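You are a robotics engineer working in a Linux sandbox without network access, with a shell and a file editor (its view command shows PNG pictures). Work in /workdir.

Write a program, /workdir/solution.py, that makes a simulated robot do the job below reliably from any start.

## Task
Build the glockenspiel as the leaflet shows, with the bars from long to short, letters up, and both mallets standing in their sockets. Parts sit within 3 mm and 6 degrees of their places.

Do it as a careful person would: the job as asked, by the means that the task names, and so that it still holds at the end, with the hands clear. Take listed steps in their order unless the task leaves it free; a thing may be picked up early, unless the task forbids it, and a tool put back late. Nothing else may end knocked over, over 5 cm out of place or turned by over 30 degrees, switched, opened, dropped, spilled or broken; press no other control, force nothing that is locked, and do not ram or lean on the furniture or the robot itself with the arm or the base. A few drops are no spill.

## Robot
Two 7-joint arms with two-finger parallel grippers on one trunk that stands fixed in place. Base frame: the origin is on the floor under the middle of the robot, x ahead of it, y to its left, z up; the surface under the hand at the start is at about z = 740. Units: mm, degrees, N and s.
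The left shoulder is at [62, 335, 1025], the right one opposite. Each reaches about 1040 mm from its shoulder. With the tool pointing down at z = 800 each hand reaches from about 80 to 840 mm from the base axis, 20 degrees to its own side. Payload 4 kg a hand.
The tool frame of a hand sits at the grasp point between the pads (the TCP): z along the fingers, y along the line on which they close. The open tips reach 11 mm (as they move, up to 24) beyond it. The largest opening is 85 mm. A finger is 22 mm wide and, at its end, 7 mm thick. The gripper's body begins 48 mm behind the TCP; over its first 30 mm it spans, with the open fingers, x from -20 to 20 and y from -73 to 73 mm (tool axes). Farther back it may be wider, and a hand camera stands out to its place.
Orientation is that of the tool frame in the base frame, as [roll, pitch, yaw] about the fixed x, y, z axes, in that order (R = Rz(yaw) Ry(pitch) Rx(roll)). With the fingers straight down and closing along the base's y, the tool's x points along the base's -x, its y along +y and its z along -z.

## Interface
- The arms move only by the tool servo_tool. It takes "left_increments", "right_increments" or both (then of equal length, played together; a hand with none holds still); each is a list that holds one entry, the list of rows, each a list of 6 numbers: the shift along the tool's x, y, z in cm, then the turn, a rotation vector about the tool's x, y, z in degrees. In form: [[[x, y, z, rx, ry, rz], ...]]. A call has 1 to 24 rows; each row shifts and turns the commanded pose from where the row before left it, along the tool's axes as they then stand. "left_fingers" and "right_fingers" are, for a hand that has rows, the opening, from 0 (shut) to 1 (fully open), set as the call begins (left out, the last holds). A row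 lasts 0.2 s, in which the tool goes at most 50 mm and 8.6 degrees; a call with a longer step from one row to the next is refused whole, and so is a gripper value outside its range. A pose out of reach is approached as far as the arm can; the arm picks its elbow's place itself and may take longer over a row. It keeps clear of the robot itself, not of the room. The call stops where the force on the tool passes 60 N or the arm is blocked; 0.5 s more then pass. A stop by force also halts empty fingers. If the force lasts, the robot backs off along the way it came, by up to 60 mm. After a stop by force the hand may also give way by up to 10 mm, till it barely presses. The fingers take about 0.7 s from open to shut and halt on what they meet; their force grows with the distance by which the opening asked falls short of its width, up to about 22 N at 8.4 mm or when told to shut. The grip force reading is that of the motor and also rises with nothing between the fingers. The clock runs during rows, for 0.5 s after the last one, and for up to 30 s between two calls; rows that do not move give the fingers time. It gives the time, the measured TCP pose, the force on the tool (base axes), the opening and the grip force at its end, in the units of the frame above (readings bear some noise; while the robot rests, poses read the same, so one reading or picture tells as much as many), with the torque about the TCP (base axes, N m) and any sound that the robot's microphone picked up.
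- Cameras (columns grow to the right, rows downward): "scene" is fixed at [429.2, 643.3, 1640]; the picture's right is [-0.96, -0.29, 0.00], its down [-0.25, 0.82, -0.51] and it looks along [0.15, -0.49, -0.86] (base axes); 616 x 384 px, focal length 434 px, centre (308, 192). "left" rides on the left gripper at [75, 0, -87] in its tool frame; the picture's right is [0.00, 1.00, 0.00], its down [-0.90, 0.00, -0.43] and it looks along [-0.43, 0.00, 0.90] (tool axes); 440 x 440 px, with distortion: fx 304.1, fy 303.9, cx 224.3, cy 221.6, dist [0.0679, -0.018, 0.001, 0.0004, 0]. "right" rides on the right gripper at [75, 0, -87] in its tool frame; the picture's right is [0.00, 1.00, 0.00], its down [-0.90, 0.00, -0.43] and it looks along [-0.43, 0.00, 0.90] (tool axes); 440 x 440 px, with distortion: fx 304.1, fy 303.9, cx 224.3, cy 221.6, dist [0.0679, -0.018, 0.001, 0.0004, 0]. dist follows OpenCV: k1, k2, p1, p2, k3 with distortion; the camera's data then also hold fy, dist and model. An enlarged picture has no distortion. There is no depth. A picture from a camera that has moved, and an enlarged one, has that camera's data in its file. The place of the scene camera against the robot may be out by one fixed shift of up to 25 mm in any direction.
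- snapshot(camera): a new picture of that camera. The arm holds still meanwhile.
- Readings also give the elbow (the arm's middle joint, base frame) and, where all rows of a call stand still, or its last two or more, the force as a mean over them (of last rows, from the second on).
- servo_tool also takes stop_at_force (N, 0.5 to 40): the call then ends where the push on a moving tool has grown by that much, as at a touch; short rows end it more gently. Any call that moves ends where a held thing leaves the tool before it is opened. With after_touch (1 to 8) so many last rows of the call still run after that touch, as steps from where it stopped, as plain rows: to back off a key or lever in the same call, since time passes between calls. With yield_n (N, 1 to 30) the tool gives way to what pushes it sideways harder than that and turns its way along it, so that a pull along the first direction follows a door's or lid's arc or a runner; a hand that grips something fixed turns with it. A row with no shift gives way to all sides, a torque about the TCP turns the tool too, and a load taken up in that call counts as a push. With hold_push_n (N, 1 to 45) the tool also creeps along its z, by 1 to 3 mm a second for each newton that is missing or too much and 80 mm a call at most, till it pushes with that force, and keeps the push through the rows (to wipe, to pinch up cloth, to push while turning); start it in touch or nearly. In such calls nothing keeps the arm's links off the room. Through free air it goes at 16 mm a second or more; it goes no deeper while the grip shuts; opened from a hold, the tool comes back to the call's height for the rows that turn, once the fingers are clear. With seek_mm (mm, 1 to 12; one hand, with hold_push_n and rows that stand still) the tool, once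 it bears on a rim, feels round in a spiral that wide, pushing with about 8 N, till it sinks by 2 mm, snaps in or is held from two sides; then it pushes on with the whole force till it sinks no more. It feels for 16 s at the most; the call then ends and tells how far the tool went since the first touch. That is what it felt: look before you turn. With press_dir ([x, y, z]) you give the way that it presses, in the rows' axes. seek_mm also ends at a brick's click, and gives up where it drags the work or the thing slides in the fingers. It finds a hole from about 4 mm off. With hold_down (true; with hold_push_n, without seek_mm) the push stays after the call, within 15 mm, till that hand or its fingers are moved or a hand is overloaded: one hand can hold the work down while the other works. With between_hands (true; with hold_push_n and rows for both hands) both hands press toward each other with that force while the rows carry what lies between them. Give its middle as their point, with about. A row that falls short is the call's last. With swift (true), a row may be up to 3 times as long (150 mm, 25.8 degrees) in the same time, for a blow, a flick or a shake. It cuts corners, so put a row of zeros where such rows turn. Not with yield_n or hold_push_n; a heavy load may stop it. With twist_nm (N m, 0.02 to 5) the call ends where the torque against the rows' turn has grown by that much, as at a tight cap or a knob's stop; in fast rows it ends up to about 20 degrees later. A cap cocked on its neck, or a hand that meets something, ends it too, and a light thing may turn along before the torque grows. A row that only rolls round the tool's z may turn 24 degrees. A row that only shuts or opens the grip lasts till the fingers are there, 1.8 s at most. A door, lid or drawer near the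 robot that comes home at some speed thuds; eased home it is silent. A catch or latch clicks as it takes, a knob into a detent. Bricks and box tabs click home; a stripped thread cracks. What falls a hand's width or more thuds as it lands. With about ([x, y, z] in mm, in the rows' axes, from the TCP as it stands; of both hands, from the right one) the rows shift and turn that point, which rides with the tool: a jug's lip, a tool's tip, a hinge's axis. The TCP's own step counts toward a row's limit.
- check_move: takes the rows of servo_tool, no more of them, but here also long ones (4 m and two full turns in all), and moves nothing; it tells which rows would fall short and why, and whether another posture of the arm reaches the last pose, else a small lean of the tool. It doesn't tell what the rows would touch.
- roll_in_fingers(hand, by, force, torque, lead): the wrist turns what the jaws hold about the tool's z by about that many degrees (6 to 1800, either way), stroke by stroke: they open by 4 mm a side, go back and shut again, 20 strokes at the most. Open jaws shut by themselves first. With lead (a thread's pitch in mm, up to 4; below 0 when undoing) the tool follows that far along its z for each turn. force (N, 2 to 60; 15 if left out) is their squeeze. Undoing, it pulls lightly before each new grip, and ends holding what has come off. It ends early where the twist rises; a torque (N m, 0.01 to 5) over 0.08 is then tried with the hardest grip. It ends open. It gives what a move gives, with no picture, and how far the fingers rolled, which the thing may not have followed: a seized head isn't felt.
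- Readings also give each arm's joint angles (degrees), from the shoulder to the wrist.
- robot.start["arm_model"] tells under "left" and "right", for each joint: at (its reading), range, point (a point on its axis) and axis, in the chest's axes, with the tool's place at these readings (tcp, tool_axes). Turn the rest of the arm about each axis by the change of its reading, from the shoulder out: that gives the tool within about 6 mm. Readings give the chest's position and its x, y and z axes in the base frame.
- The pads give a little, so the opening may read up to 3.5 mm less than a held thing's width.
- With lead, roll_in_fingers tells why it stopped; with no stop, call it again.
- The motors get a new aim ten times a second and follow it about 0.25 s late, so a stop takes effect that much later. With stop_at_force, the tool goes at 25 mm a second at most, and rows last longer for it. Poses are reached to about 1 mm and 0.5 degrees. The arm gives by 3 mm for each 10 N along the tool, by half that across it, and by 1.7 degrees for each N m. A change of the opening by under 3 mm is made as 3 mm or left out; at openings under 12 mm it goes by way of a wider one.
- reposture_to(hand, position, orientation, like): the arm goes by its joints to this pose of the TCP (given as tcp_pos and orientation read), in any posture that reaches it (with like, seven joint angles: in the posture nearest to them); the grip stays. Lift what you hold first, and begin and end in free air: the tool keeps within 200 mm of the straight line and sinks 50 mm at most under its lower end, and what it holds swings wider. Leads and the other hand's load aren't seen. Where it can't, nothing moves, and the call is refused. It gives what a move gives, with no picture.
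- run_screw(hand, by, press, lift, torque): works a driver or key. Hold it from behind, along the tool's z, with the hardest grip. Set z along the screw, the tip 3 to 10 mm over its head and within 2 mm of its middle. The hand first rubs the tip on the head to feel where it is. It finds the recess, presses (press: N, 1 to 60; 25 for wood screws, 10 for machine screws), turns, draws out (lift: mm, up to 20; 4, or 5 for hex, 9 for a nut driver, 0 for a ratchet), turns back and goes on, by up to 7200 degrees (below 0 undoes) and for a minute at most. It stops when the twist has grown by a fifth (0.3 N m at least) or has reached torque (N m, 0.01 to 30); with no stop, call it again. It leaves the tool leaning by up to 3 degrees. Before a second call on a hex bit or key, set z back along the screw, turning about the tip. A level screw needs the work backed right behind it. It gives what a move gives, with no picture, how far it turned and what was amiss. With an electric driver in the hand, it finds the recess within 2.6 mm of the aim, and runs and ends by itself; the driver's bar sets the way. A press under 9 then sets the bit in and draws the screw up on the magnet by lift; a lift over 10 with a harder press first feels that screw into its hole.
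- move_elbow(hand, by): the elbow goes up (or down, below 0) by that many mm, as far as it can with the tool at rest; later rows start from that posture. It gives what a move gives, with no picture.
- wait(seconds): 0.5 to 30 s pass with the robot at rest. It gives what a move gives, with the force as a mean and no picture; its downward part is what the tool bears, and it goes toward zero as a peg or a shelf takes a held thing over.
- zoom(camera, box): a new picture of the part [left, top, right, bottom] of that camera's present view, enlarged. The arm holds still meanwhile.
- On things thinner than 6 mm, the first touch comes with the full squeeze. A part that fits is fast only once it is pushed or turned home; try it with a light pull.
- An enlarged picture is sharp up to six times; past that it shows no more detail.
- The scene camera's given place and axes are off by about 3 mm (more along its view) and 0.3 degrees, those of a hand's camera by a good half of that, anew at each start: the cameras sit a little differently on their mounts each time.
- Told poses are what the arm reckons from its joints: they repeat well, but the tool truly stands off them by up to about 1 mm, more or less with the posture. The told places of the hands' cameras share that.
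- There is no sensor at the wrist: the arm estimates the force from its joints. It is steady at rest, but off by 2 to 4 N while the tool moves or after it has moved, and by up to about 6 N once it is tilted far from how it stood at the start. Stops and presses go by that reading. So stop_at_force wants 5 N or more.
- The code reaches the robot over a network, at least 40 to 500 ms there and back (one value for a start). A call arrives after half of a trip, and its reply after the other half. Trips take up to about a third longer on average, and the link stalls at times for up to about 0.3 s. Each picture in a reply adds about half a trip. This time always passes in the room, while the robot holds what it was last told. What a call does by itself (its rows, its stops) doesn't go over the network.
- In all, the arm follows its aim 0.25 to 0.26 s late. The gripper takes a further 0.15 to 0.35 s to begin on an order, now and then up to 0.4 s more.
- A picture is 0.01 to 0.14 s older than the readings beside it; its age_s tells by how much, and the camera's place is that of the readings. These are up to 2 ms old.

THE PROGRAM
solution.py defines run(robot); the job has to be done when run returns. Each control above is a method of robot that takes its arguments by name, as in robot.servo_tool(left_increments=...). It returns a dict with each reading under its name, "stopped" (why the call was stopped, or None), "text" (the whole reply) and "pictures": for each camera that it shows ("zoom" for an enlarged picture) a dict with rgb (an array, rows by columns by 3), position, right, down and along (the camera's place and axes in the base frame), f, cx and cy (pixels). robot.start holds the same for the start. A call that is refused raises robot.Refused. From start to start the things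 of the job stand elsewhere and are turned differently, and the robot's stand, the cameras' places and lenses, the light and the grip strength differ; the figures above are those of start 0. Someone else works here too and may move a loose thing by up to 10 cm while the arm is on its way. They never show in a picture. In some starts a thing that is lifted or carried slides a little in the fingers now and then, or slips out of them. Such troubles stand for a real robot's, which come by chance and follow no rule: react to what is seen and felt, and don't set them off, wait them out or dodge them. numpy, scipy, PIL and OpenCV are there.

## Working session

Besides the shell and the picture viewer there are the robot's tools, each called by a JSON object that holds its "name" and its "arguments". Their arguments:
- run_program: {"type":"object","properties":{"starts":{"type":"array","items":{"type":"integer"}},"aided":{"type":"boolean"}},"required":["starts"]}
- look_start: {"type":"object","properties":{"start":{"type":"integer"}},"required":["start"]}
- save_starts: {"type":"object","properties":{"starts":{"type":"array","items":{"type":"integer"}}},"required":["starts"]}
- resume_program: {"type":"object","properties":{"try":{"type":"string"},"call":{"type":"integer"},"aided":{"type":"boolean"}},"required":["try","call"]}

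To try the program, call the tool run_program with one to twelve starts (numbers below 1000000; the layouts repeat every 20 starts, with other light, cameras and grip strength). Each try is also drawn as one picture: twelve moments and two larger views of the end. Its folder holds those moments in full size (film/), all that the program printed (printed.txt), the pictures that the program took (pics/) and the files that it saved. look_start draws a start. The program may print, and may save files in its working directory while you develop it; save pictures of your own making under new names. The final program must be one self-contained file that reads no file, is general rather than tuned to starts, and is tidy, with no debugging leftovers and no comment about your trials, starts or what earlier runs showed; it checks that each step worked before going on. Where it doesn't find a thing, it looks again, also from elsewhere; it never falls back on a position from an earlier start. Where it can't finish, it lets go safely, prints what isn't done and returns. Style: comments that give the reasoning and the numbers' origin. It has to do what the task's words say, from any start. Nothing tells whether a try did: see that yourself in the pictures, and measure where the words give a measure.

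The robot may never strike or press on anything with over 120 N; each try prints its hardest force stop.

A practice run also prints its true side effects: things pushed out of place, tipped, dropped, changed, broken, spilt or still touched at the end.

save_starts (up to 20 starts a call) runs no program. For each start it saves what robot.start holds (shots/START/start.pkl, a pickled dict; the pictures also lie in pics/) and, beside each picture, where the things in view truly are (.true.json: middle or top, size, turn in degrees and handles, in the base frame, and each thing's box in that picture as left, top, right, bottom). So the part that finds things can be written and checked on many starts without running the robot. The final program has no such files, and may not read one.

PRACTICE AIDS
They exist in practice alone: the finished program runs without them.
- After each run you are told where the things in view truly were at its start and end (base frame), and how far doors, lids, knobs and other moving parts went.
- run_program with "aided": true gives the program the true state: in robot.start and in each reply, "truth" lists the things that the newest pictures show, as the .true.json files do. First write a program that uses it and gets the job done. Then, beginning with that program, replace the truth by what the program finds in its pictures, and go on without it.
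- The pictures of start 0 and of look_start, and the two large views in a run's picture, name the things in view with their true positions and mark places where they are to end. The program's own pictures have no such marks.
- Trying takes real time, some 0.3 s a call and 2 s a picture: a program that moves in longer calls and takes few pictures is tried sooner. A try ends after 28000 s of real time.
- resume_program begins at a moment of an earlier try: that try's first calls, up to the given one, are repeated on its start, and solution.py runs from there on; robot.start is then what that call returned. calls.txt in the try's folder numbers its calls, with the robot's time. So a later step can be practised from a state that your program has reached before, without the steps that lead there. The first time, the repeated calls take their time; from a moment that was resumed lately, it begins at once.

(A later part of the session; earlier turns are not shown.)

```bash
cd /workdir && ls && wc -l src/*.py && cat build.sh
```

```text
__pycache__
build.sh
pics
runs
shots
solution.py
src
start0
tmp
  327 src/1_parts.py
  307 src/2_vision.py
  217 src/3_arm.py
  770 src/4_build.py
  137 src/debug.py
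 1758 total
#!/bin/bash
# build.sh [dev [run start call]]
cd /workdir; cat src/[1-9]_*.py > solution.py
[ "$1" = dev ] && cat src/debug.py >> solution.py
[ -n "$2" ] && echo "RESUME = ('/workdir/runs/$(printf %03d $2)_start$3', $4)" >> solution.py
python3 -m py_compile solution.py
```

```bash
cd /workdir && cat src/1_parts.py
```

```text
"""Builds the glockenspiel in the leaflet's order: two pin rails, eleven bars, two mallets.

Every fit has about half a millimetre of play, less than the error of the cameras' mounts.  So
the hand that holds a part also looks at it and at its place in one picture: the errors are the
same for both and drop out of the short move that is left.

Units are mm, degrees and N.  A pose is a 4 x 4 matrix.  A part's x runs along its length, its y
across it, where the fingers close, and its z up.
"""
from contextlib import contextmanager
from functools import cached_property
from itertools import product

import cv2
import numpy as np
from scipy.spatial.transform import Rotation

TABLE = 740.0           # height of the table, from the robot's description
MAT, RIBS = 6.0, 14.0   # tops of the mats and of the ribs that the parts lie on, over the table

# The kit's sizes, measured in enlarged pictures taken from several sides.
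PITCH = 24.5                                    # from pin to pin
WALL_TOP, DOWEL_TOP, DOWEL_X = 30.5, 47.0, 141.6
SOCKETS, SOCKET_TOP, SOCKET_DEPTH = ((85.15, 77.5), (129.85, 77.5)), 38.0, 31.0
RAIL_TOP, FELT_TOP, PIN_TOP = 12.0, 13.9, 29.0  # over the rail's underside
BAR_WIDTH, BAR_THICK = 20.0, 4.0
NODE = 0.276                                    # a bar's holes lie this share of its length off its middle
HEAD_AT, HEAD_RADIUS, SHAFT_RADIUS = 165.0, 9.4, 3.0    # from the mallet's tip
SPREAD = NODE * 5 / PITCH                       # slope of a rail: each bar is 5 mm shorter than the last
RAIL_Y = NODE * 105                             # half the rails' distance under the middle bar

# Hue (degrees), its tolerance, and the ranges of saturation and brightness, once the table is white.
COLOURS = {
    'red': (1, 9, (.42, 1.1), (.1, 9)), 'orange': (26, 8, (.64, 1.1), (.2, 9)),
    'yellow': (49, 9, (.55, 1.1), (.2, 9)), 'green': (125, 22, (.33, 1.1), (.12, 9)),
    'teal': (184, 15, (.42, 1.1), (.12, 9)), 'blue': (222, 13, (.42, 1.1), (.12, 9)),
    'purple': (267, 20, (.33, 1.1), (.12, 9)), 'pale': (36, 14, (.13, .5), (.3, 9)),
    'brown': (15, 16, (.14, .75), (.08, .52)), 'dark': (0, 999, (-1, 2), (-1, .24)),
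    'vivid': (0, 999, (.27, 1.1), (.1, 9)),
}
# Mixes of red, green and blue that fall off outwards at an edge; all zero stands for any change.
WARM, DARK, LIGHT, ANY = (.7, 0, -.7), (-.58, -.58, -.58), (.58, .58, .58), (0, 0, 0)


# ---------------------------------------------------------------- poses

def pose(x=0.0, y=0.0, z=0.0, yaw=0.0, pitch=0.0, roll=0.0):
    out = np.eye(4)
    out[:3, :3] = Rotation.from_euler('xyz', [roll, pitch, yaw], degrees=True).as_matrix()
    out[:3, 3] = x, y, z
    return out


def nudge(step):
    """The pose of a shift and a rotation vector, given as six numbers."""
    out = pose(*step[:3])
    out[:3, :3] = Rotation.from_rotvec(step[3:], degrees=True).as_matrix()
    return out


def offset(a, b):
    """The six numbers that nudge pose a onto pose b, in a's axes."""
    d = np.linalg.inv(a) @ b
    return np.r_[d[:3, 3], Rotation.from_matrix(d[:3, :3]).as_rotvec(degrees=True)]


def apply(at, points):
    return np.asarray(points, float) @ at[:3, :3].T + at[:3, 3]


def raised(at, height):
    return pose(z=height) @ at


def heading(at):
    """Where x points on the table.  Taken from y, which stays level however far a hand leans."""
    level = np.cross(at[:3, 1], [0, 0, 1 if at[2, 2] > 0 else -1])
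    return np.degrees(np.arctan2(level[1], level[0]))


def levelled(at):
    """The pose without its slope and its roll."""
    return pose(*at[:3, 3], np.degrees(np.arctan2(at[1, 0], at[0, 0])))


def squared(at):
    """The pose that a hand comes in square to.  The pads put a small roll right, and at more than
    25 degrees a knuckle would meet the table."""
    roll, pitch, yaw = Rotation.from_matrix(at[:3, :3]).as_euler('xyz', degrees=True)
    return pose(*at[:3, 3], yaw, pitch, np.clip(roll, -25, 25) if abs(roll) > 10 else 0)


def aslant(at):
    """Whether a part slopes or rolls by twice as much as two wide views can tell."""
    return (np.abs(at[2, :2]) > np.sin(np.radians((6, 15)))).any()


def wrap(angle):
    return (angle + 180) % 360 - 180


def unit(v):
    v = np.asarray(v, float)
    return v / (np.linalg.norm(v, axis=-1, keepdims=True) + 1e-12)


# ---------------------------------------------------------------- shapes of the parts
# An outline is an array with a row per point: place, tangent, outward direction, colour mix.

def box(x, y, z, at=np.eye(4)):
    """A solid from its three spans, as (pose of its middle, half sizes)."""
    spans = np.array([x, y, z], float)
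    return at @ pose(*spans.mean(1)), np.abs(spans[:, 1] - spans[:, 0]) / 2


def line(a, b, outward, mix, gap=3.0):
    a, b = np.array(a, float), np.array(b, float)
    n = max(2, int(np.linalg.norm(b - a) / gap))
    points = a + (b - a) * ((np.arange(n) + .5) / n)[:, None]
    return np.hstack([points, np.tile(np.r_[unit(b - a), outward, mix], (n, 1))])


def arc(centre, radius, mix, n, start=(1, 0, 0), normal=(0, 0, 1), span=360):
    """Part of a circle, reaching equally far to both sides of the direction `start`."""
    u = unit(start)
    v = np.cross(unit(normal), u)
    a = np.radians(span * ((np.arange(n) + .5) / n - .5))[:, None]
    radial = np.cos(a) * u + np.sin(a) * v
    return np.hstack([np.array(centre) + radius * radial, np.cos(a) * v - np.sin(a) * u, radial, np.tile(mix, (n, 1))])


def rod(a, b, radius, eye, mix, gap=3.0):
    """The two flanks of a cylinder as the eye sees them."""
    a, b = np.array(a, float), np.array(b, float)
    side = unit(np.cross(b - a, eye - a))
    return np.vstack([line(a + s * radius * side, b + s * radius * side, s * side, mix, gap) for s in (1, -1)])


def slab(half_x, half_y, low, high, eye, mix, corner=1.0):
    """Rim of a plate.  Where the eye sees a side face, that face's lower edge is the rim."""
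    rows = []
    for s in (1, -1):
        z = low if s * eye[1] > half_y else high
        rows.append(line((corner - half_x, s * half_y, z), (half_x - corner, s * half_y, z), (0, s, 0), mix))
        z = low if s * eye[0] > half_x else high
        rows.append(line((s * half_x, corner - half_y, z), (s * half_x, half_y - corner, z), (s, 0, 0), mix, 1.0))
    return np.vstack(rows)


def moved(outline, at):
    turn = at[:3, :3].T
    return np.hstack([apply(at, outline[:, :3]), outline[:, 3:6] @ turn, outline[:, 6:9] @ turn, outline[:, 9:]])


def tint(colour):
    """The mix that measures how much of this colour a pixel has, whatever its grey."""
    rgb = cv2.cvtColor(np.float32([[[COLOURS[colour][0], 1, 1]]]), cv2.COLOR_HSV2RGB)[0, 0]
    return unit(rgb - rgb.mean())


class Shape:
    """solids: boxes that hide what is behind them.  patches: (colour, boxes), as seen from above.
    rests: heights of the origin when it lies on ribs, table or mat.  slope: its pitch on the table.
    flips, depth: the headings of a hand that takes it, and how far its tips go under the origin.
    leeway: how far from the origin it can be taken as well.
    landing: its pose as it is let go, in the axes of the pose that it then settles in."""
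    solids = patches = holes = ()
    pinned, flips, leeway, slope, landing = False, (0, 180), 0.0, 0.0, np.eye(4)

    def outline(self, eye):
        raise NotImplementedError

    def outline_at(self, at, eye, fitted=False):
        """Once a part is fitted, pins fill its holes and hide their rims."""
        rims = [] if fitted else [arc((x, 0, self.hole_top), self.hole_radius, self.hole_mix, 12) for x, _, _ in self.holes]
        return moved(np.vstack([self.outline(apply(np.linalg.inv(at), eye)), *rims]), at)

    @property
    def ends(self):
        reach = [middle[0, 3] + s * half[0] for middle, half in self.solids for s in (1, -1)]
        return np.array([(min(reach), 0, 0), (max(reach), 0, 0)])

    def solids_at(self, at):
        return [(at @ middle, half) for middle, half in self.solids]


class Bar(Shape):
    """Origin in the middle of the underside; x towards the top of the letter."""
    width, depth, turns, rests = BAR_WIDTH, 4.5, np.arange(0, 180, 3), (RIBS, 0, MAT)

    def __init__(self, index, backlit=False):
        self.index, self.length = index, 130 - 5 * index
        self.colour = ('red', 'orange', 'yellow', 'green', 'teal', 'blue', 'purple')[index % 7]
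        self.letter = 'CDEFGAB'[index % 7]
        self.name, self.leeway = f'{self.length} mm {self.colour} bar', self.length / 2 - 10
        self.holes = np.array([(s * NODE * self.length, 0, 0) for s in (1, -1)])
        self.mix = np.array(ANY) if backlit else tint(self.colour)
        self.hole_top, self.hole_radius, self.hole_mix = BAR_THICK, 2.45, -self.mix
        self.solids = [box((-self.length / 2, self.length / 2), (-10, 10), (0, BAR_THICK))]
        self.patches = [(self.colour, self.solids)]
        # Its place on the frame, with the letter upright for a player who has the long bars on the left.
        self.seat = pose((index - 5) * PITCH, 0, WALL_TOP + FELT_TOP, yaw=90)

    def outline(self, eye):
        return slab(self.length / 2, BAR_WIDTH / 2, .3, BAR_THICK - .3, eye, self.mix, corner=3)


class Rail(Shape):
    """Origin in the middle of the underside.  The two rails are alike, and so are their ends."""
    name, width, turns, rests = 'pin rail', 13.8, np.arange(0, 180, 1.5), (RIBS, 0, MAT)
    depth = -2          # the tips have to stay over the wall that the rail comes to lie on
    pins, pinned = np.arange(-5, 6) * PITCH * np.hypot(1, SPREAD), True
    holes = np.array([(s * DOWEL_X * np.hypot(1, SPREAD), 0, 0) for s in (1, -1)])
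    hole_top, hole_radius, hole_mix = RAIL_TOP, 3.25, DARK
    solids = [box((-152.5, 152.5), (-6.9, 6.9), (0, RAIL_TOP))]
    patches = [('red', [box((-134.8, 134.8), (-5, 5), (RAIL_TOP, FELT_TOP))])]
    seats = [pose(0, s * RAIL_Y, WALL_TOP, yaw=-s * np.degrees(np.arctan(SPREAD))) for s in (1, -1)]

    def outline(self, eye):
        rows = [slab(134.8, 5, RAIL_TOP, FELT_TOP, eye, tint('red'))]
        for x in self.pins:
            away = np.array([x - eye[0], -eye[1], 0]) + 1e-6
            rows.append(arc((x, 0, PIN_TOP - 1.3), 1.9, DARK, 5, away, span=150))    # under the tip's chamfer
            rows.append(rod((x, 0, FELT_TOP), (x, 0, PIN_TOP - 2), 1.9, eye, DARK))
        return np.vstack(rows)


class RailByPin(Rail):
    """A rail that is taken by its middle pin, which is free whatever lies beside the rail."""
    width, flips, depth = 3.8, (90, 270), -FELT_TOP - 2


class FallenRail(Shape):
    """A rail on its side, with the pins along y.  Origin under the middle of its wooden body."""
    width = 3.8         # it is taken by its middle pin
    name, turns, rests, pinned = 'fallen pin rail', np.arange(0, 360, 1.5), (RIBS, 0, MAT), True
    rail = pose(0, -RAIL_TOP / 2, Rail.width / 2, roll=-90)     # the upright rail's axes
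    solids = Rail().solids_at(rail)
    # Set on the edge of its base, 20 degrees short of upright (it would tip over at 43), it rights itself.
    landing = pose(0, Rail.width / 2, roll=-20) @ pose(0, -Rail.width / 2) @ np.linalg.inv(rail)
    patches = [('brown', solids), ('dark', [box((x - 2, x + 2), (9, 23), (5, 9)) for x in Rail.pins])]

    def outline(self, eye):
        body = slab(152.5, RAIL_TOP / 2, .3, Rail.width - .3, eye, WARM)
        body[np.abs(body[:, 6]) > .5, 9:] = ANY     # the ends are often grey with glare
        rows = [body[body[:, 7] < .5]]      # the felt blurs the pins' side
        root, tip, z = FELT_TOP - RAIL_TOP / 2, PIN_TOP - RAIL_TOP / 2, Rail.width / 2
        for x in Rail.pins:
            rows += [rod((x, root + 2, z), (x, tip - 2, z), 1.9, eye, DARK), line((x - 1, tip, z), (x + 1, tip, z), (0, 1, 0), DARK)]
        return np.vstack(rows)


class Mallet(Shape):
    """Origin on the shaft, at the grip; x towards the head."""
    name, width, depth, leeway, turns = 'mallet', 2 * SHAFT_RADIUS, 9.5, 25, np.arange(0, 360, 2)
    rests, slope = (RIBS + SHAFT_RADIUS, 6.9, MAT + 6.9), -2.2      # off the ribs, the head props the shaft up
    tip, head = np.array([-100.0, 0, 0]), np.array([HEAD_AT - 100, 0, 0])    # held near its balance point
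    # The solids are inscribed in shaft and head, or they would hide the mallet's own outline.
    solids = [box((tip[0] + 4, head[0]), (-2, 2), (-2, 2)), box((head[0] - 5.4, head[0] + 5.4), (-5.4, 5.4), (-5.4, 5.4))]
    patches = [('pale', [box((tip[0], head[0] - 10), (-3, 3), (-1, 1))]),
               ('red', [box((head[0] - 8, head[0] + 8), (-8, 8), (-1, 1))])]

    def outline(self, eye):
        sight = self.head - eye
        ball = arc(self.head, HEAD_RADIUS, tint('red'), 36, np.cross(sight, (0, 1, 0)), sight)
        end = self.tip + (.7, 0, 0)                 # the tip is rounded off
        far_side = np.cross((1, 0, 0), np.cross(eye - end, (1, 0, 0))) * np.sign(end[0] - eye[0])
        cap = arc(end, SHAFT_RADIUS - .2, ANY, 12, far_side, (1, 0, 0), span=110)
        cap[:, 6:9] = (-1, 0, 0)
        return np.vstack([ball, cap, rod(self.tip + (2, 0, 0), self.head - (12, 0, 0), SHAFT_RADIUS, eye, ANY)])


class Foot(Shape):
    """The lower end of an upright mallet, as far as it shows.  Origin on its axis, at the top of the socket."""
    name = "mallet's foot"

    def outline(self, eye):
        return np.vstack([arc((0, 0, .6), SHAFT_RADIUS - .1, LIGHT, 16, eye * (1, 1, 0), span=150),
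                          rod((0, 0, 1), (0, 0, 12), SHAFT_RADIUS, eye, LIGHT, 1.0)])


class Frame(Shape):
    """The frame and what has been put on it.  Origin on the table, under the middle bar; x towards
    the short bars, y towards the sockets."""
    name, turns, rests = 'frame', np.arange(0, 360, 3), (0,)

    def __init__(self):
        self.fitted = []        # (part, its pose on the frame)

    @property
    def solids(self):
        walls = [box((-152, 152), (-6.5 * s, 10.2 * s), (-WALL_TOP, -.5), seat) for s, seat in zip((1, -1), Rail.seats)]
        gaps = [box(part.ends[:, 0], (-PITCH / 2, PITCH / 2), (0, 3), at)       # between the bars it is too dark to see
                for part, at in self.fitted if isinstance(part, Bar)]
        return walls + gaps + self.posts + [solid for part, at in self.fitted for solid in part.solids_at(at)]

    @property
    def posts(self):
        return [box((x - 7, x + 7), (y - 7, y + 7), (SOCKET_TOP - 18, SOCKET_TOP - 1)) for x, y in SOCKETS]

    @property
    def patches(self):
        trough_and_plate = [box((-152, 152), (-28, 28), (0, 5)), box((74, 142), (28, 92), (0, 5))]
        return [('vivid', self.solids + trough_and_plate)]

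    def outline(self, eye):
        rows = []
        for s, bare in ((1, len(self.fitted) < 1), (-1, len(self.fitted) < 2)):
            for end, out, mix in ((152.7, 1, WARM), (133, -1, LIGHT)):
                y = RAIL_Y - SPREAD * s * end - 8
                rows.append(line((s * end, -y, WALL_TOP - .2), (s * end, y, WALL_TOP - .2), (s * out, 0, 0), mix, y / 8))
            # The sockets' plate blurs a wall's outer edge, and a rail covers its inner one.
            for ends, y, out, mix in (((-151, 70 if s > 0 else 151), 10.7, 1, WARM), ((-131, 131), -7, -1, LIGHT))[:1 + bare]:
                a, b = ((x, s * (RAIL_Y - SPREAD * x + y), WALL_TOP - .2) for x in ends)
                rows.append(line(a, b, (0, s * out, 0), mix))
        # Where the eye sees a wall's outer face, there is wood on both sides of the edge.
        rows = [row for row in rows if not (np.allclose(row[0, 9:], WARM) and (eye - row[0, :3]) @ row[0, 6:9] > 10)]
        for x, y in SOCKETS:
            away = np.array([x - eye[0], y - eye[1], 0])
            rows.append(arc((x, y, SOCKET_TOP), 10.3, DARK, 18, away, span=190))
            if not any(np.allclose(at[:2, 3], (x, y)) for _, at in self.fitted):
                rows.append(arc((x, y, SOCKET_TOP - .5), 3.7, DARK, 12))
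        # Bars and mallets have play, which would blur a close measurement.
        kinds = (Rail, Bar) if eye[2] > 250 else Rail
        return np.vstack(rows + [part.outline_at(at, eye, fitted=True) for part, at in self.fitted if isinstance(part, kinds)])
```

```bash
cd /workdir && cat src/2_vision.py
```

```text
# ---------------------------------------------------------------- seeing

def finger_reach(opening):
    """How far the finger tips stand beyond the TCP; they swing back on an arc as they open."""
    return float(np.interp(opening, [0, 20, 30, 43, 60, 85], [24.2, 24.0, 23.4, 22.2, 19.2, 11.0]))


def gripper_solids(tool, opening):
    """Pads, finger backs, links and palm, a little enlarged, for what they hide from the camera."""
    tip, gap = finger_reach(opening), opening / 2
    solids = [box((-21, 21), (-75, 75), (-78, -47), tool)]
    for s in (1, -1):
        solids += [box((-11.5, 11.5), (s * (gap + .3), s * (gap + 8)), (tip - 38, tip + .5), tool),
                   box((-9, 9), (s * (gap + 3), s * (gap + 18)), (tip - 50, tip - 6), tool),
                   box((-16, 16), (s * (gap / 2 + 3), s * (gap + 48)), (-48, tip - 42), tool)]
    return solids


class Picture:
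    """A hand camera's picture as a plain pinhole view, with the colour cast taken out."""

    def __init__(self, shot, white, blockers):
        self.f, self.centre = shot['f'], np.array([shot['cx'], shot['cy']], float)
        rgb = np.asarray(shot['rgb'])
        if shot.get('dist') is not None:
            lens = np.array([[self.f, 0, shot['cx']], [0, shot.get('fy', self.f), shot['cy']], [0, 0, 1]])
            ideal = lens.copy()
            ideal[1, 1] = self.f
            maps = cv2.initUndistortRectifyMap(lens, np.array(shot['dist']), None, ideal, rgb.shape[1::-1], cv2.CV_32F)
            rgb = cv2.remap(rgb, *maps, cv2.INTER_CUBIC)
        self.rgb = (rgb / (255 * white)).astype(np.float32)
        self.size = np.array(rgb.shape[1::-1])
        self.eye = np.array(shot['position'], float)
        self.axes = np.array([shot['right'], shot['down'], shot['along']], float)
        self.blockers = blockers
        self.stale = []         # places that this picture shows a part at, which has since gone
        self.hsv = cv2.cvtColor(cv2.GaussianBlur(self.rgb, (0, 0), .7), cv2.COLOR_RGB2HSV)

    def project(self, points):
        local = (points - self.eye) @ self.axes.T
        return self.centre + self.f * local[..., :2] / np.maximum(local[..., 2:], 1)

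    def sample(self, image, points):
        """The image's values at a 2-D array of points in space."""
        return cv2.remap(image, self.project(points).astype(np.float32), None, cv2.INTER_LINEAR)

    def slid(self, at, height):
        """The pose at another height on the same line of sight."""
        return pose(*(height - at[2, 3]) * (self.eye - at[:3, 3]) / (self.eye[2] - at[2, 3])) @ at

    def likeness(self, colour):
        """For each pixel, from 0 to 1, how well it has this colour."""
        hue, spread, *ranges = COLOURS[colour]
        like = np.clip(2 - np.abs(wrap(self.hsv[..., 0] - hue)) / spread * 1.5, 0, 1)
        for channel, (low, high) in zip((1, 2), ranges):
            value = self.hsv[..., channel]
            like *= np.clip(np.minimum(value - low, high - value) / .08 + .5, 0, 1)
        return like.astype(np.float32)

    @cached_property
    def bare(self):
        """For each pixel, whether it shows the white table.  Light shade passes too."""
        _, saturation, brightness = cv2.split(self.hsv)
        return np.float32((saturation < .15) & (brightness > .65 * np.percentile(brightness, 85)))

    def has_room(self, at):
        """Whether the fingers come down on bare table on both sides of this pose, allowing for some shade."""
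        tips = list(product(range(-14, 15, 4), (-24, -19, -15, 15, 19, 24), [0]))
        return self.sample(self.bare, apply(at, [tips])).mean() > .7

    def shows(self, points, solids=()):
        """Which points lie inside the picture with none of the solids in the line of sight."""
        uv = self.project(points)
        clear = ((uv > 8) & (uv < self.size - 9)).all(1)
        start = points + 2 * unit(self.eye - points)    # off the surface that the point itself lies on
        for middle, half in [*self.blockers, *solids]:
            back = np.linalg.inv(middle)
            a = apply(back, start)
            ray = apply(back, self.eye) - a + 1e-9
            near, far = np.sort([(-half - a) / ray, (half - a) / ray], axis=0)
            clear &= np.maximum(near.max(1), 0) > np.minimum(far.min(1), 1)
        return clear

    def edges(self, shape, at, solids):
        """Visible outline points: in the shape's axes, in the picture, their outward normals, their mixes."""
        outline = shape.outline_at(at, self.eye)
        outline = outline[self.shows(outline[:, :3], [*solids, *shape.solids_at(at)])]
        points = outline[:, :3]
        uv = self.project(points)
        normal = unit(self.project(points + .1 * outline[:, 3:6]) - uv)[:, ::-1] * (1, -1)
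        normal *= np.sign(((self.project(points + .1 * outline[:, 6:9]) - uv) * normal).sum(1))[:, None]
        return apply(np.linalg.inv(at), points), uv, normal, outline[:, 9:]


def contrast(fall, mix):
    """Strength of an edge from the fall of red, green and blue across it.  A change of grey alone may be a shadow."""
    return np.where(mix.any(-1), (fall * mix).sum(-1), np.linalg.norm(fall - .7 * fall.mean(-1, keepdims=True), axis=-1))


def search(picture, shape, count):
    """Rough poses (x, y, yaw): where the shape's colours fill its footprint and stop around it."""
    cell = 2.5
    xs, ys = np.arange(120, 950, cell), np.arange(-680, 680, cell)      # all that the arms can reach
    layers = []
    for colour, boxes in shape.patches:
        z = TABLE + shape.rests[0] + np.mean([middle[2, 3] for middle, _ in boxes])
        grid = np.stack([*np.meshgrid(xs, ys), np.full((len(ys), len(xs)), z)], -1)
        layers.append(picture.sample(cv2.GaussianBlur(picture.likeness(colour), (0, 0), .8), grid))
    corners = np.array([(1, 1, 0), (1, -1, 0), (-1, -1, 0), (-1, 1, 0)])
    prints = [np.array([apply(middle, corners * half)[:, :2] for middle, half in boxes]) / cell
              for _, boxes in shape.patches]
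    reach = int(max(np.linalg.norm(p, axis=2).max() for p in prints)) + 8
    best, best_turn = np.zeros_like(layers[0]), np.zeros_like(layers[0])
    for turn in shape.turns:
        score = 0
        for layer, quads in zip(layers, prints):
            inside = np.zeros((2 * reach + 1,) * 2, np.uint8)
            for quad in quads @ pose(yaw=turn)[:2, :2].T + reach:
                cv2.fillConvexPoly(inside, np.int32(np.round(quad * 16)), 1, shift=4)
            around = cv2.dilate(inside, np.ones((9, 9), np.uint8)) - cv2.dilate(inside, np.ones((3, 3), np.uint8))
            score = score + cv2.filter2D(layer, -1, np.float32(inside / inside.sum() - around / around.sum()),
                                         borderType=cv2.BORDER_CONSTANT) / len(layers)
        best_turn[score > best] = turn
        best = np.maximum(best, score)
    found = []
    while len(found) < count and best.max() > .2:       # a fifth of a clean match is worth a closer look
        row, column = np.unravel_index(best.argmax(), best.shape)
        found.append(pose(xs[column], ys[row], TABLE + shape.rests[0], best_turn[row, column]))
        for quad in prints[0] @ found[-1][:2, :2].T + (column, row):    # the next one has to lie elsewhere
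            cv2.fillConvexPoly(best, np.int32(quad), 0)
            cv2.polylines(best, [np.int32(quad)], True, 0, 7)
    if isinstance(shape, FallenRail):       # its shadow is as dark as its pins
        found += [at @ pose(yaw=180) for at in found]
    return found


def stepped(at, steps, points):
    """Where a shape's points come to lie for each of many steps (rows of six numbers) from a pose."""
    turns = at[:3, :3] @ Rotation.from_rotvec(steps[:, 3:], degrees=True).as_matrix()
    return points @ turns.transpose(0, 2, 1) + apply(at, steps[:, :3])[:, None]


def edge_scores(picture, shape, at, solids=(), steps=np.zeros((1, 6))):
    """For each step from the pose, from 0 to 1, how much contrast there is on the outline."""
    points, _, normal, mix = picture.edges(shape, at, solids)
    if len(points) < 10:
        return np.zeros(len(steps))
    keep = slice(None, None, len(points) // 200 + 1)
    uv = picture.project(stepped(at, steps, points[keep])).astype(np.float32)
    soft = cv2.GaussianBlur(picture.rgb, (0, 0), 1.3)
    inner, outer = (cv2.remap(soft, uv + np.float32(s * normal[keep]), None, cv2.INTER_LINEAR, borderMode=cv2.BORDER_REPLICATE)
                    for s in (-1.5, 1.5))
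    return np.tanh(np.maximum(contrast(inner - outer, mix[keep]), 0) / .08).mean(1)     # no strong edge outvotes the rest


def colour_scores(picture, shape, at, steps):
    """For each step from the pose, how well the shape's colours reach up to its rim and stop there."""
    along, ends = np.linspace(-1, 1, 12), np.linspace(-.7, .7, 4)
    kinds = [np.array([(x, y, 1) for x in along for y in (-1, 1)]), np.array([(x, y, 1) for x in (-1, 1) for y in ends])]
    score = np.zeros(len(steps))
    for colour, boxes in shape.patches:
        layer = cv2.GaussianBlur(picture.likeness(colour), (0, 0), 1.5)
        for rim in kinds:       # sides and ends count alike
            inner, outer = (np.vstack([apply(middle, rim * (half + (grow, grow, 0))) for middle, half in boxes]) for grow in (-2, 3))
            seen = picture.shows(apply(at, outer))
            if seen.any():
                score += (picture.sample(layer, stepped(at, steps, inner[seen]))
                          - picture.sample(layer, stepped(at, steps, outer[seen]))).mean(1)
    return score / (2 * len(shape.patches))


def align(picture, shape, at, ranges, solids=()):
    """Tries a grid of poses within +- ranges (six numbers); gives the one with most contrast on the outline."""
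    points, uv, _, _ = picture.edges(shape, at, solids)
    if len(points) < 10:
        return at
    axes = []
    for k, span in enumerate(ranges):       # steps that move the outline by about two pixels
        speed = np.percentile(np.linalg.norm(picture.project(apply(at @ nudge(np.eye(6)[k]), points)) - uv, axis=1), 80)
        axes.append(np.linspace(-span, span, 2 * min(int(np.ceil(span * speed / 2)), 14) + 1))
    steps = np.stack(np.meshgrid(*axes), -1).reshape(-1, 6)
    return at @ nudge(steps[edge_scores(picture, shape, at, solids, steps).argmax()])


def fit(picture, shape, at, doubts, solids=()):
    """Pulls the outline onto the nearest edges.  doubts: how far off each of the six numbers may be.
    Gives the pose and its quality: the share of the visible outline that then lies on an edge.  The long
    sides alone would also match a part that is shifted or longer, so ends and holes are counted apart."""
    start, prior = at, 1 / np.maximum(doubts, 1e-3) ** 2
    soft = cv2.GaussianBlur(picture.rgb, (0, 0), .6)
    for window in (4, 3, 2.5, 2.5, 2.5):    # pixels searched to each side
        points, uv, normal, mix = picture.edges(shape, at, solids)
        if len(points) < 25:
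            return start, 0.0
        ticks = np.arange(-window - 1, window + 1.01, .25)
        profile = cv2.remap(soft, np.float32(uv[:, None] + normal[:, None] * ticks[:, None]), None, cv2.INTER_CUBIC)
        strength, ticks = contrast(profile[:, :-8] - profile[:, 8:], mix[:, None]), ticks[4:-4]
        peak = strength.argmax(1)
        found = (strength.max(1) > .025) & (peak > 0) & (peak < len(ticks) - 1)     # stands out from the grain
        before, top, after = (strength[np.arange(len(peak)), np.clip(peak + k, 0, len(ticks) - 1)] for k in (-1, 0, 1))
        gaps = ticks[peak] + .125 * (after - before) / np.maximum(2 * top - before - after, 1e-6)
        slopes = np.transpose([((picture.project(apply(at @ nudge(step), points)) - uv) * normal).sum(1) / .01
                               for step in np.eye(6) * .01])
        step = np.zeros(6)
        for _ in range(8):      # stray edges lose their weight; neighbours err together, so each counts as 1 pixel
            weights = found / (1 + ((gaps - slopes @ step) / (window / 5)) ** 2)
            step = np.linalg.solve(slopes.T * weights @ slopes + np.diag(prior),
                                   slopes.T * weights @ gaps - prior * offset(start, at))
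        at = at @ nudge(step)
    play = .5 * np.hypot(slopes[:, 0], slopes[:, 1])        # half a millimetre, in pixels
    good = found & (np.abs(gaps - slopes @ step) < .5 + play)
    crosswise = np.abs(slopes[:, 0]) > np.abs(slopes[:, 1])
    return at, float(min(good[kind].sum() / max(kind.sum(), 8) for kind in (crosswise, ~crosswise)))


def refine(picture, shape, at, ranges, doubts, solids=()):
    """Grid search, then fit.  A row of pins also matches one pin farther on, so that is tried too."""
    shifts = (0, PITCH, -PITCH) if shape.pinned else (0,)
    return max((fit(picture, shape, align(picture, shape, at @ pose(x), ranges, solids), doubts, solids) for x in shifts),
               key=lambda found: found[1] + edge_scores(picture, shape, found[0], solids)[0])


def filled(picture, shape, at, solids=()):
    """The share of the shape's visible top that has its main colour, in its worst third."""
    colour, boxes = shape.patches[0]
    spots = np.stack(np.meshgrid(np.linspace(-.9, .9, 15), (-.5, .5), 1, indexing='ij'), -1).reshape(-1, 3)
    points = np.vstack([apply(at @ middle, spots * half) for middle, half in boxes])
    points = points[picture.shows(points, solids)]
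    if len(points) < 6:
        return 0.0
    like = picture.sample(picture.likeness(colour), points[None])[0]
    return float(min(third.mean() for third in np.array_split(like, 3)))


def letter_side(picture, bar, at):
    """+1 or -1: whether the top of the bar's letter points along x or against it.  0: no letter shows."""
    up, left = np.meshgrid(np.arange(9, -9, -.25), np.arange(8, -8, -.25), indexing='ij')
    patch = picture.sample(picture.rgb, apply(at, np.stack([up, left, np.full_like(up, BAR_THICK)], -1)))
    # White strokes show best in the channel that the bar lacks.  Whatever is wider than 6 mm is glare.
    ink = cv2.morphologyEx(cv2.GaussianBlur(patch.min(2), (0, 0), 1), cv2.MORPH_TOPHAT, np.ones((25, 25)))
    drawn = cv2.putText(np.zeros((80, 80), np.uint8), bar.letter, (15, 60), cv2.FONT_HERSHEY_SIMPLEX, 2, 255, 9)
    x, y, width, height = cv2.boundingRect(drawn)
    letter = cv2.resize(np.float32(drawn[y:y + height, x:x + width]), (round(47.5 * width / height), 44))     # 11 mm high
    letter = cv2.GaussianBlur(np.pad(letter, 6), (0, 0), 2)
    upright, turned = (cv2.matchTemplate(ink, view, cv2.TM_CCOEFF_NORMED).max() for view in (letter, letter[::-1, ::-1].copy()))
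    return 0 if max(upright, turned) < .55 else 1 if upright >= turned else -1


def rating(picture, shape, at, quality):
    """A match's quality, lowered for wrong colours and for what is hidden: that may be something else."""
    in_view = picture.shows(shape.outline_at(at, picture.eye)[:, :3]).mean()
    return quality * (1 + in_view) / 2 * min(filled(picture, shape, at) / .5, 1)


def locate(picture, shape, count=3):
    """The poses at which this picture shows the shape lying flat, as (rating, pose)."""
    found = []
    for rough in search(picture, shape, count):
        tries = []
        for rest in shape.rests:
            ranges = (20, 20, 0, 0, 0, 6) if isinstance(shape, Frame) else (14, 6, 0, 0, 0, 3)  # tall walls blur a footprint
            tries.append(refine(picture, shape, picture.slid(rough, TABLE + rest), ranges, (5, 5, 3, 0, 0, 3)))
            if tries[-1][1] > .85:
                break
        # One view hardly tells the height, so the ribs get the benefit of the doubt.
        at, quality = max(tries, key=lambda t: t[1] + .15 * (t is tries[0]))
        found.append((rating(picture, shape, at, quality), at))
    return [(score, at) for score, at in found if score > .6]


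def hunt(pictures, shape, count=4):
    """The poses at which two pictures agree on the shape, at any height and slope, as (rating, pose).
    Random poses are drawn along the first picture's line of sight, then again and again round the best ones."""
    found, random = [], np.random.default_rng(0)
    for rough in search(pictures[0], shape, count):
        sight = offset(rough, pictures[0].slid(rough, rough[2, 3] + 1))
        swing = np.degrees(2 / np.ptp(shape.ends[:, 0]))        # what moves an end by a millimetre
        roll = 20 if isinstance(shape, Bar) else 0 if isinstance(shape, Mallet) else 6
        steps = (random.normal(size=(4000, 6)) * (12, 2, 0, roll, 12 * swing, 4 * swing)
                 + np.outer(random.uniform(0, 70, 4000) - shape.rests[0], sight))       # up to the tops of the pins
        at = rough
        for _ in range(12):
            scores = [colour_scores(picture, shape, at, steps) + edge_scores(picture, shape, at, (), steps) for picture in pictures]
            score = np.mean(scores, 0) + np.min(scores, 0)      # a match in one picture alone is worth little
            # Flat is likelier than aslant, and nothing lies in the table or floats over the pins.
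            origin, up = stepped(at, steps, np.array([(0, 0, 0), (0, 0, 1)])).transpose(1, 0, 2)
            score -= .3 * np.linalg.norm((up - origin)[:, :2], axis=1)
            ends = stepped(at, steps, shape.ends)[..., 2].min(1) - TABLE
            score -= np.abs(ends - np.clip(ends, -4, 65)) / 10
            best = steps[np.argsort(-score)[:60]]
            start, at = at, at @ nudge(best[0])
            best = np.array([offset(at, start @ nudge(step)) for step in best])
            steps = random.multivariate_normal(np.zeros(6), best.T @ best / len(best), 1000)
            steps[0] = 0
        scores = [rating(picture, shape, *fit(picture, shape, at, (1, 1, 1, 1, 1, 1))) for picture in pictures]
        found.append((np.mean(scores) * (min(scores) > .3), at if aslant(at) else levelled(at)))
    return found


def white_point(rgb):
    """The camera's colour cast, from the white table that fills the brighter part of a wide view."""
    pixels = np.asarray(rgb, float).reshape(-1, 3)
    level = pixels.min(1)
    white = np.median(pixels[(level >= np.percentile(level, 75)) & (level <= np.percentile(level, 95))], axis=0)
    return white / white.mean()
```

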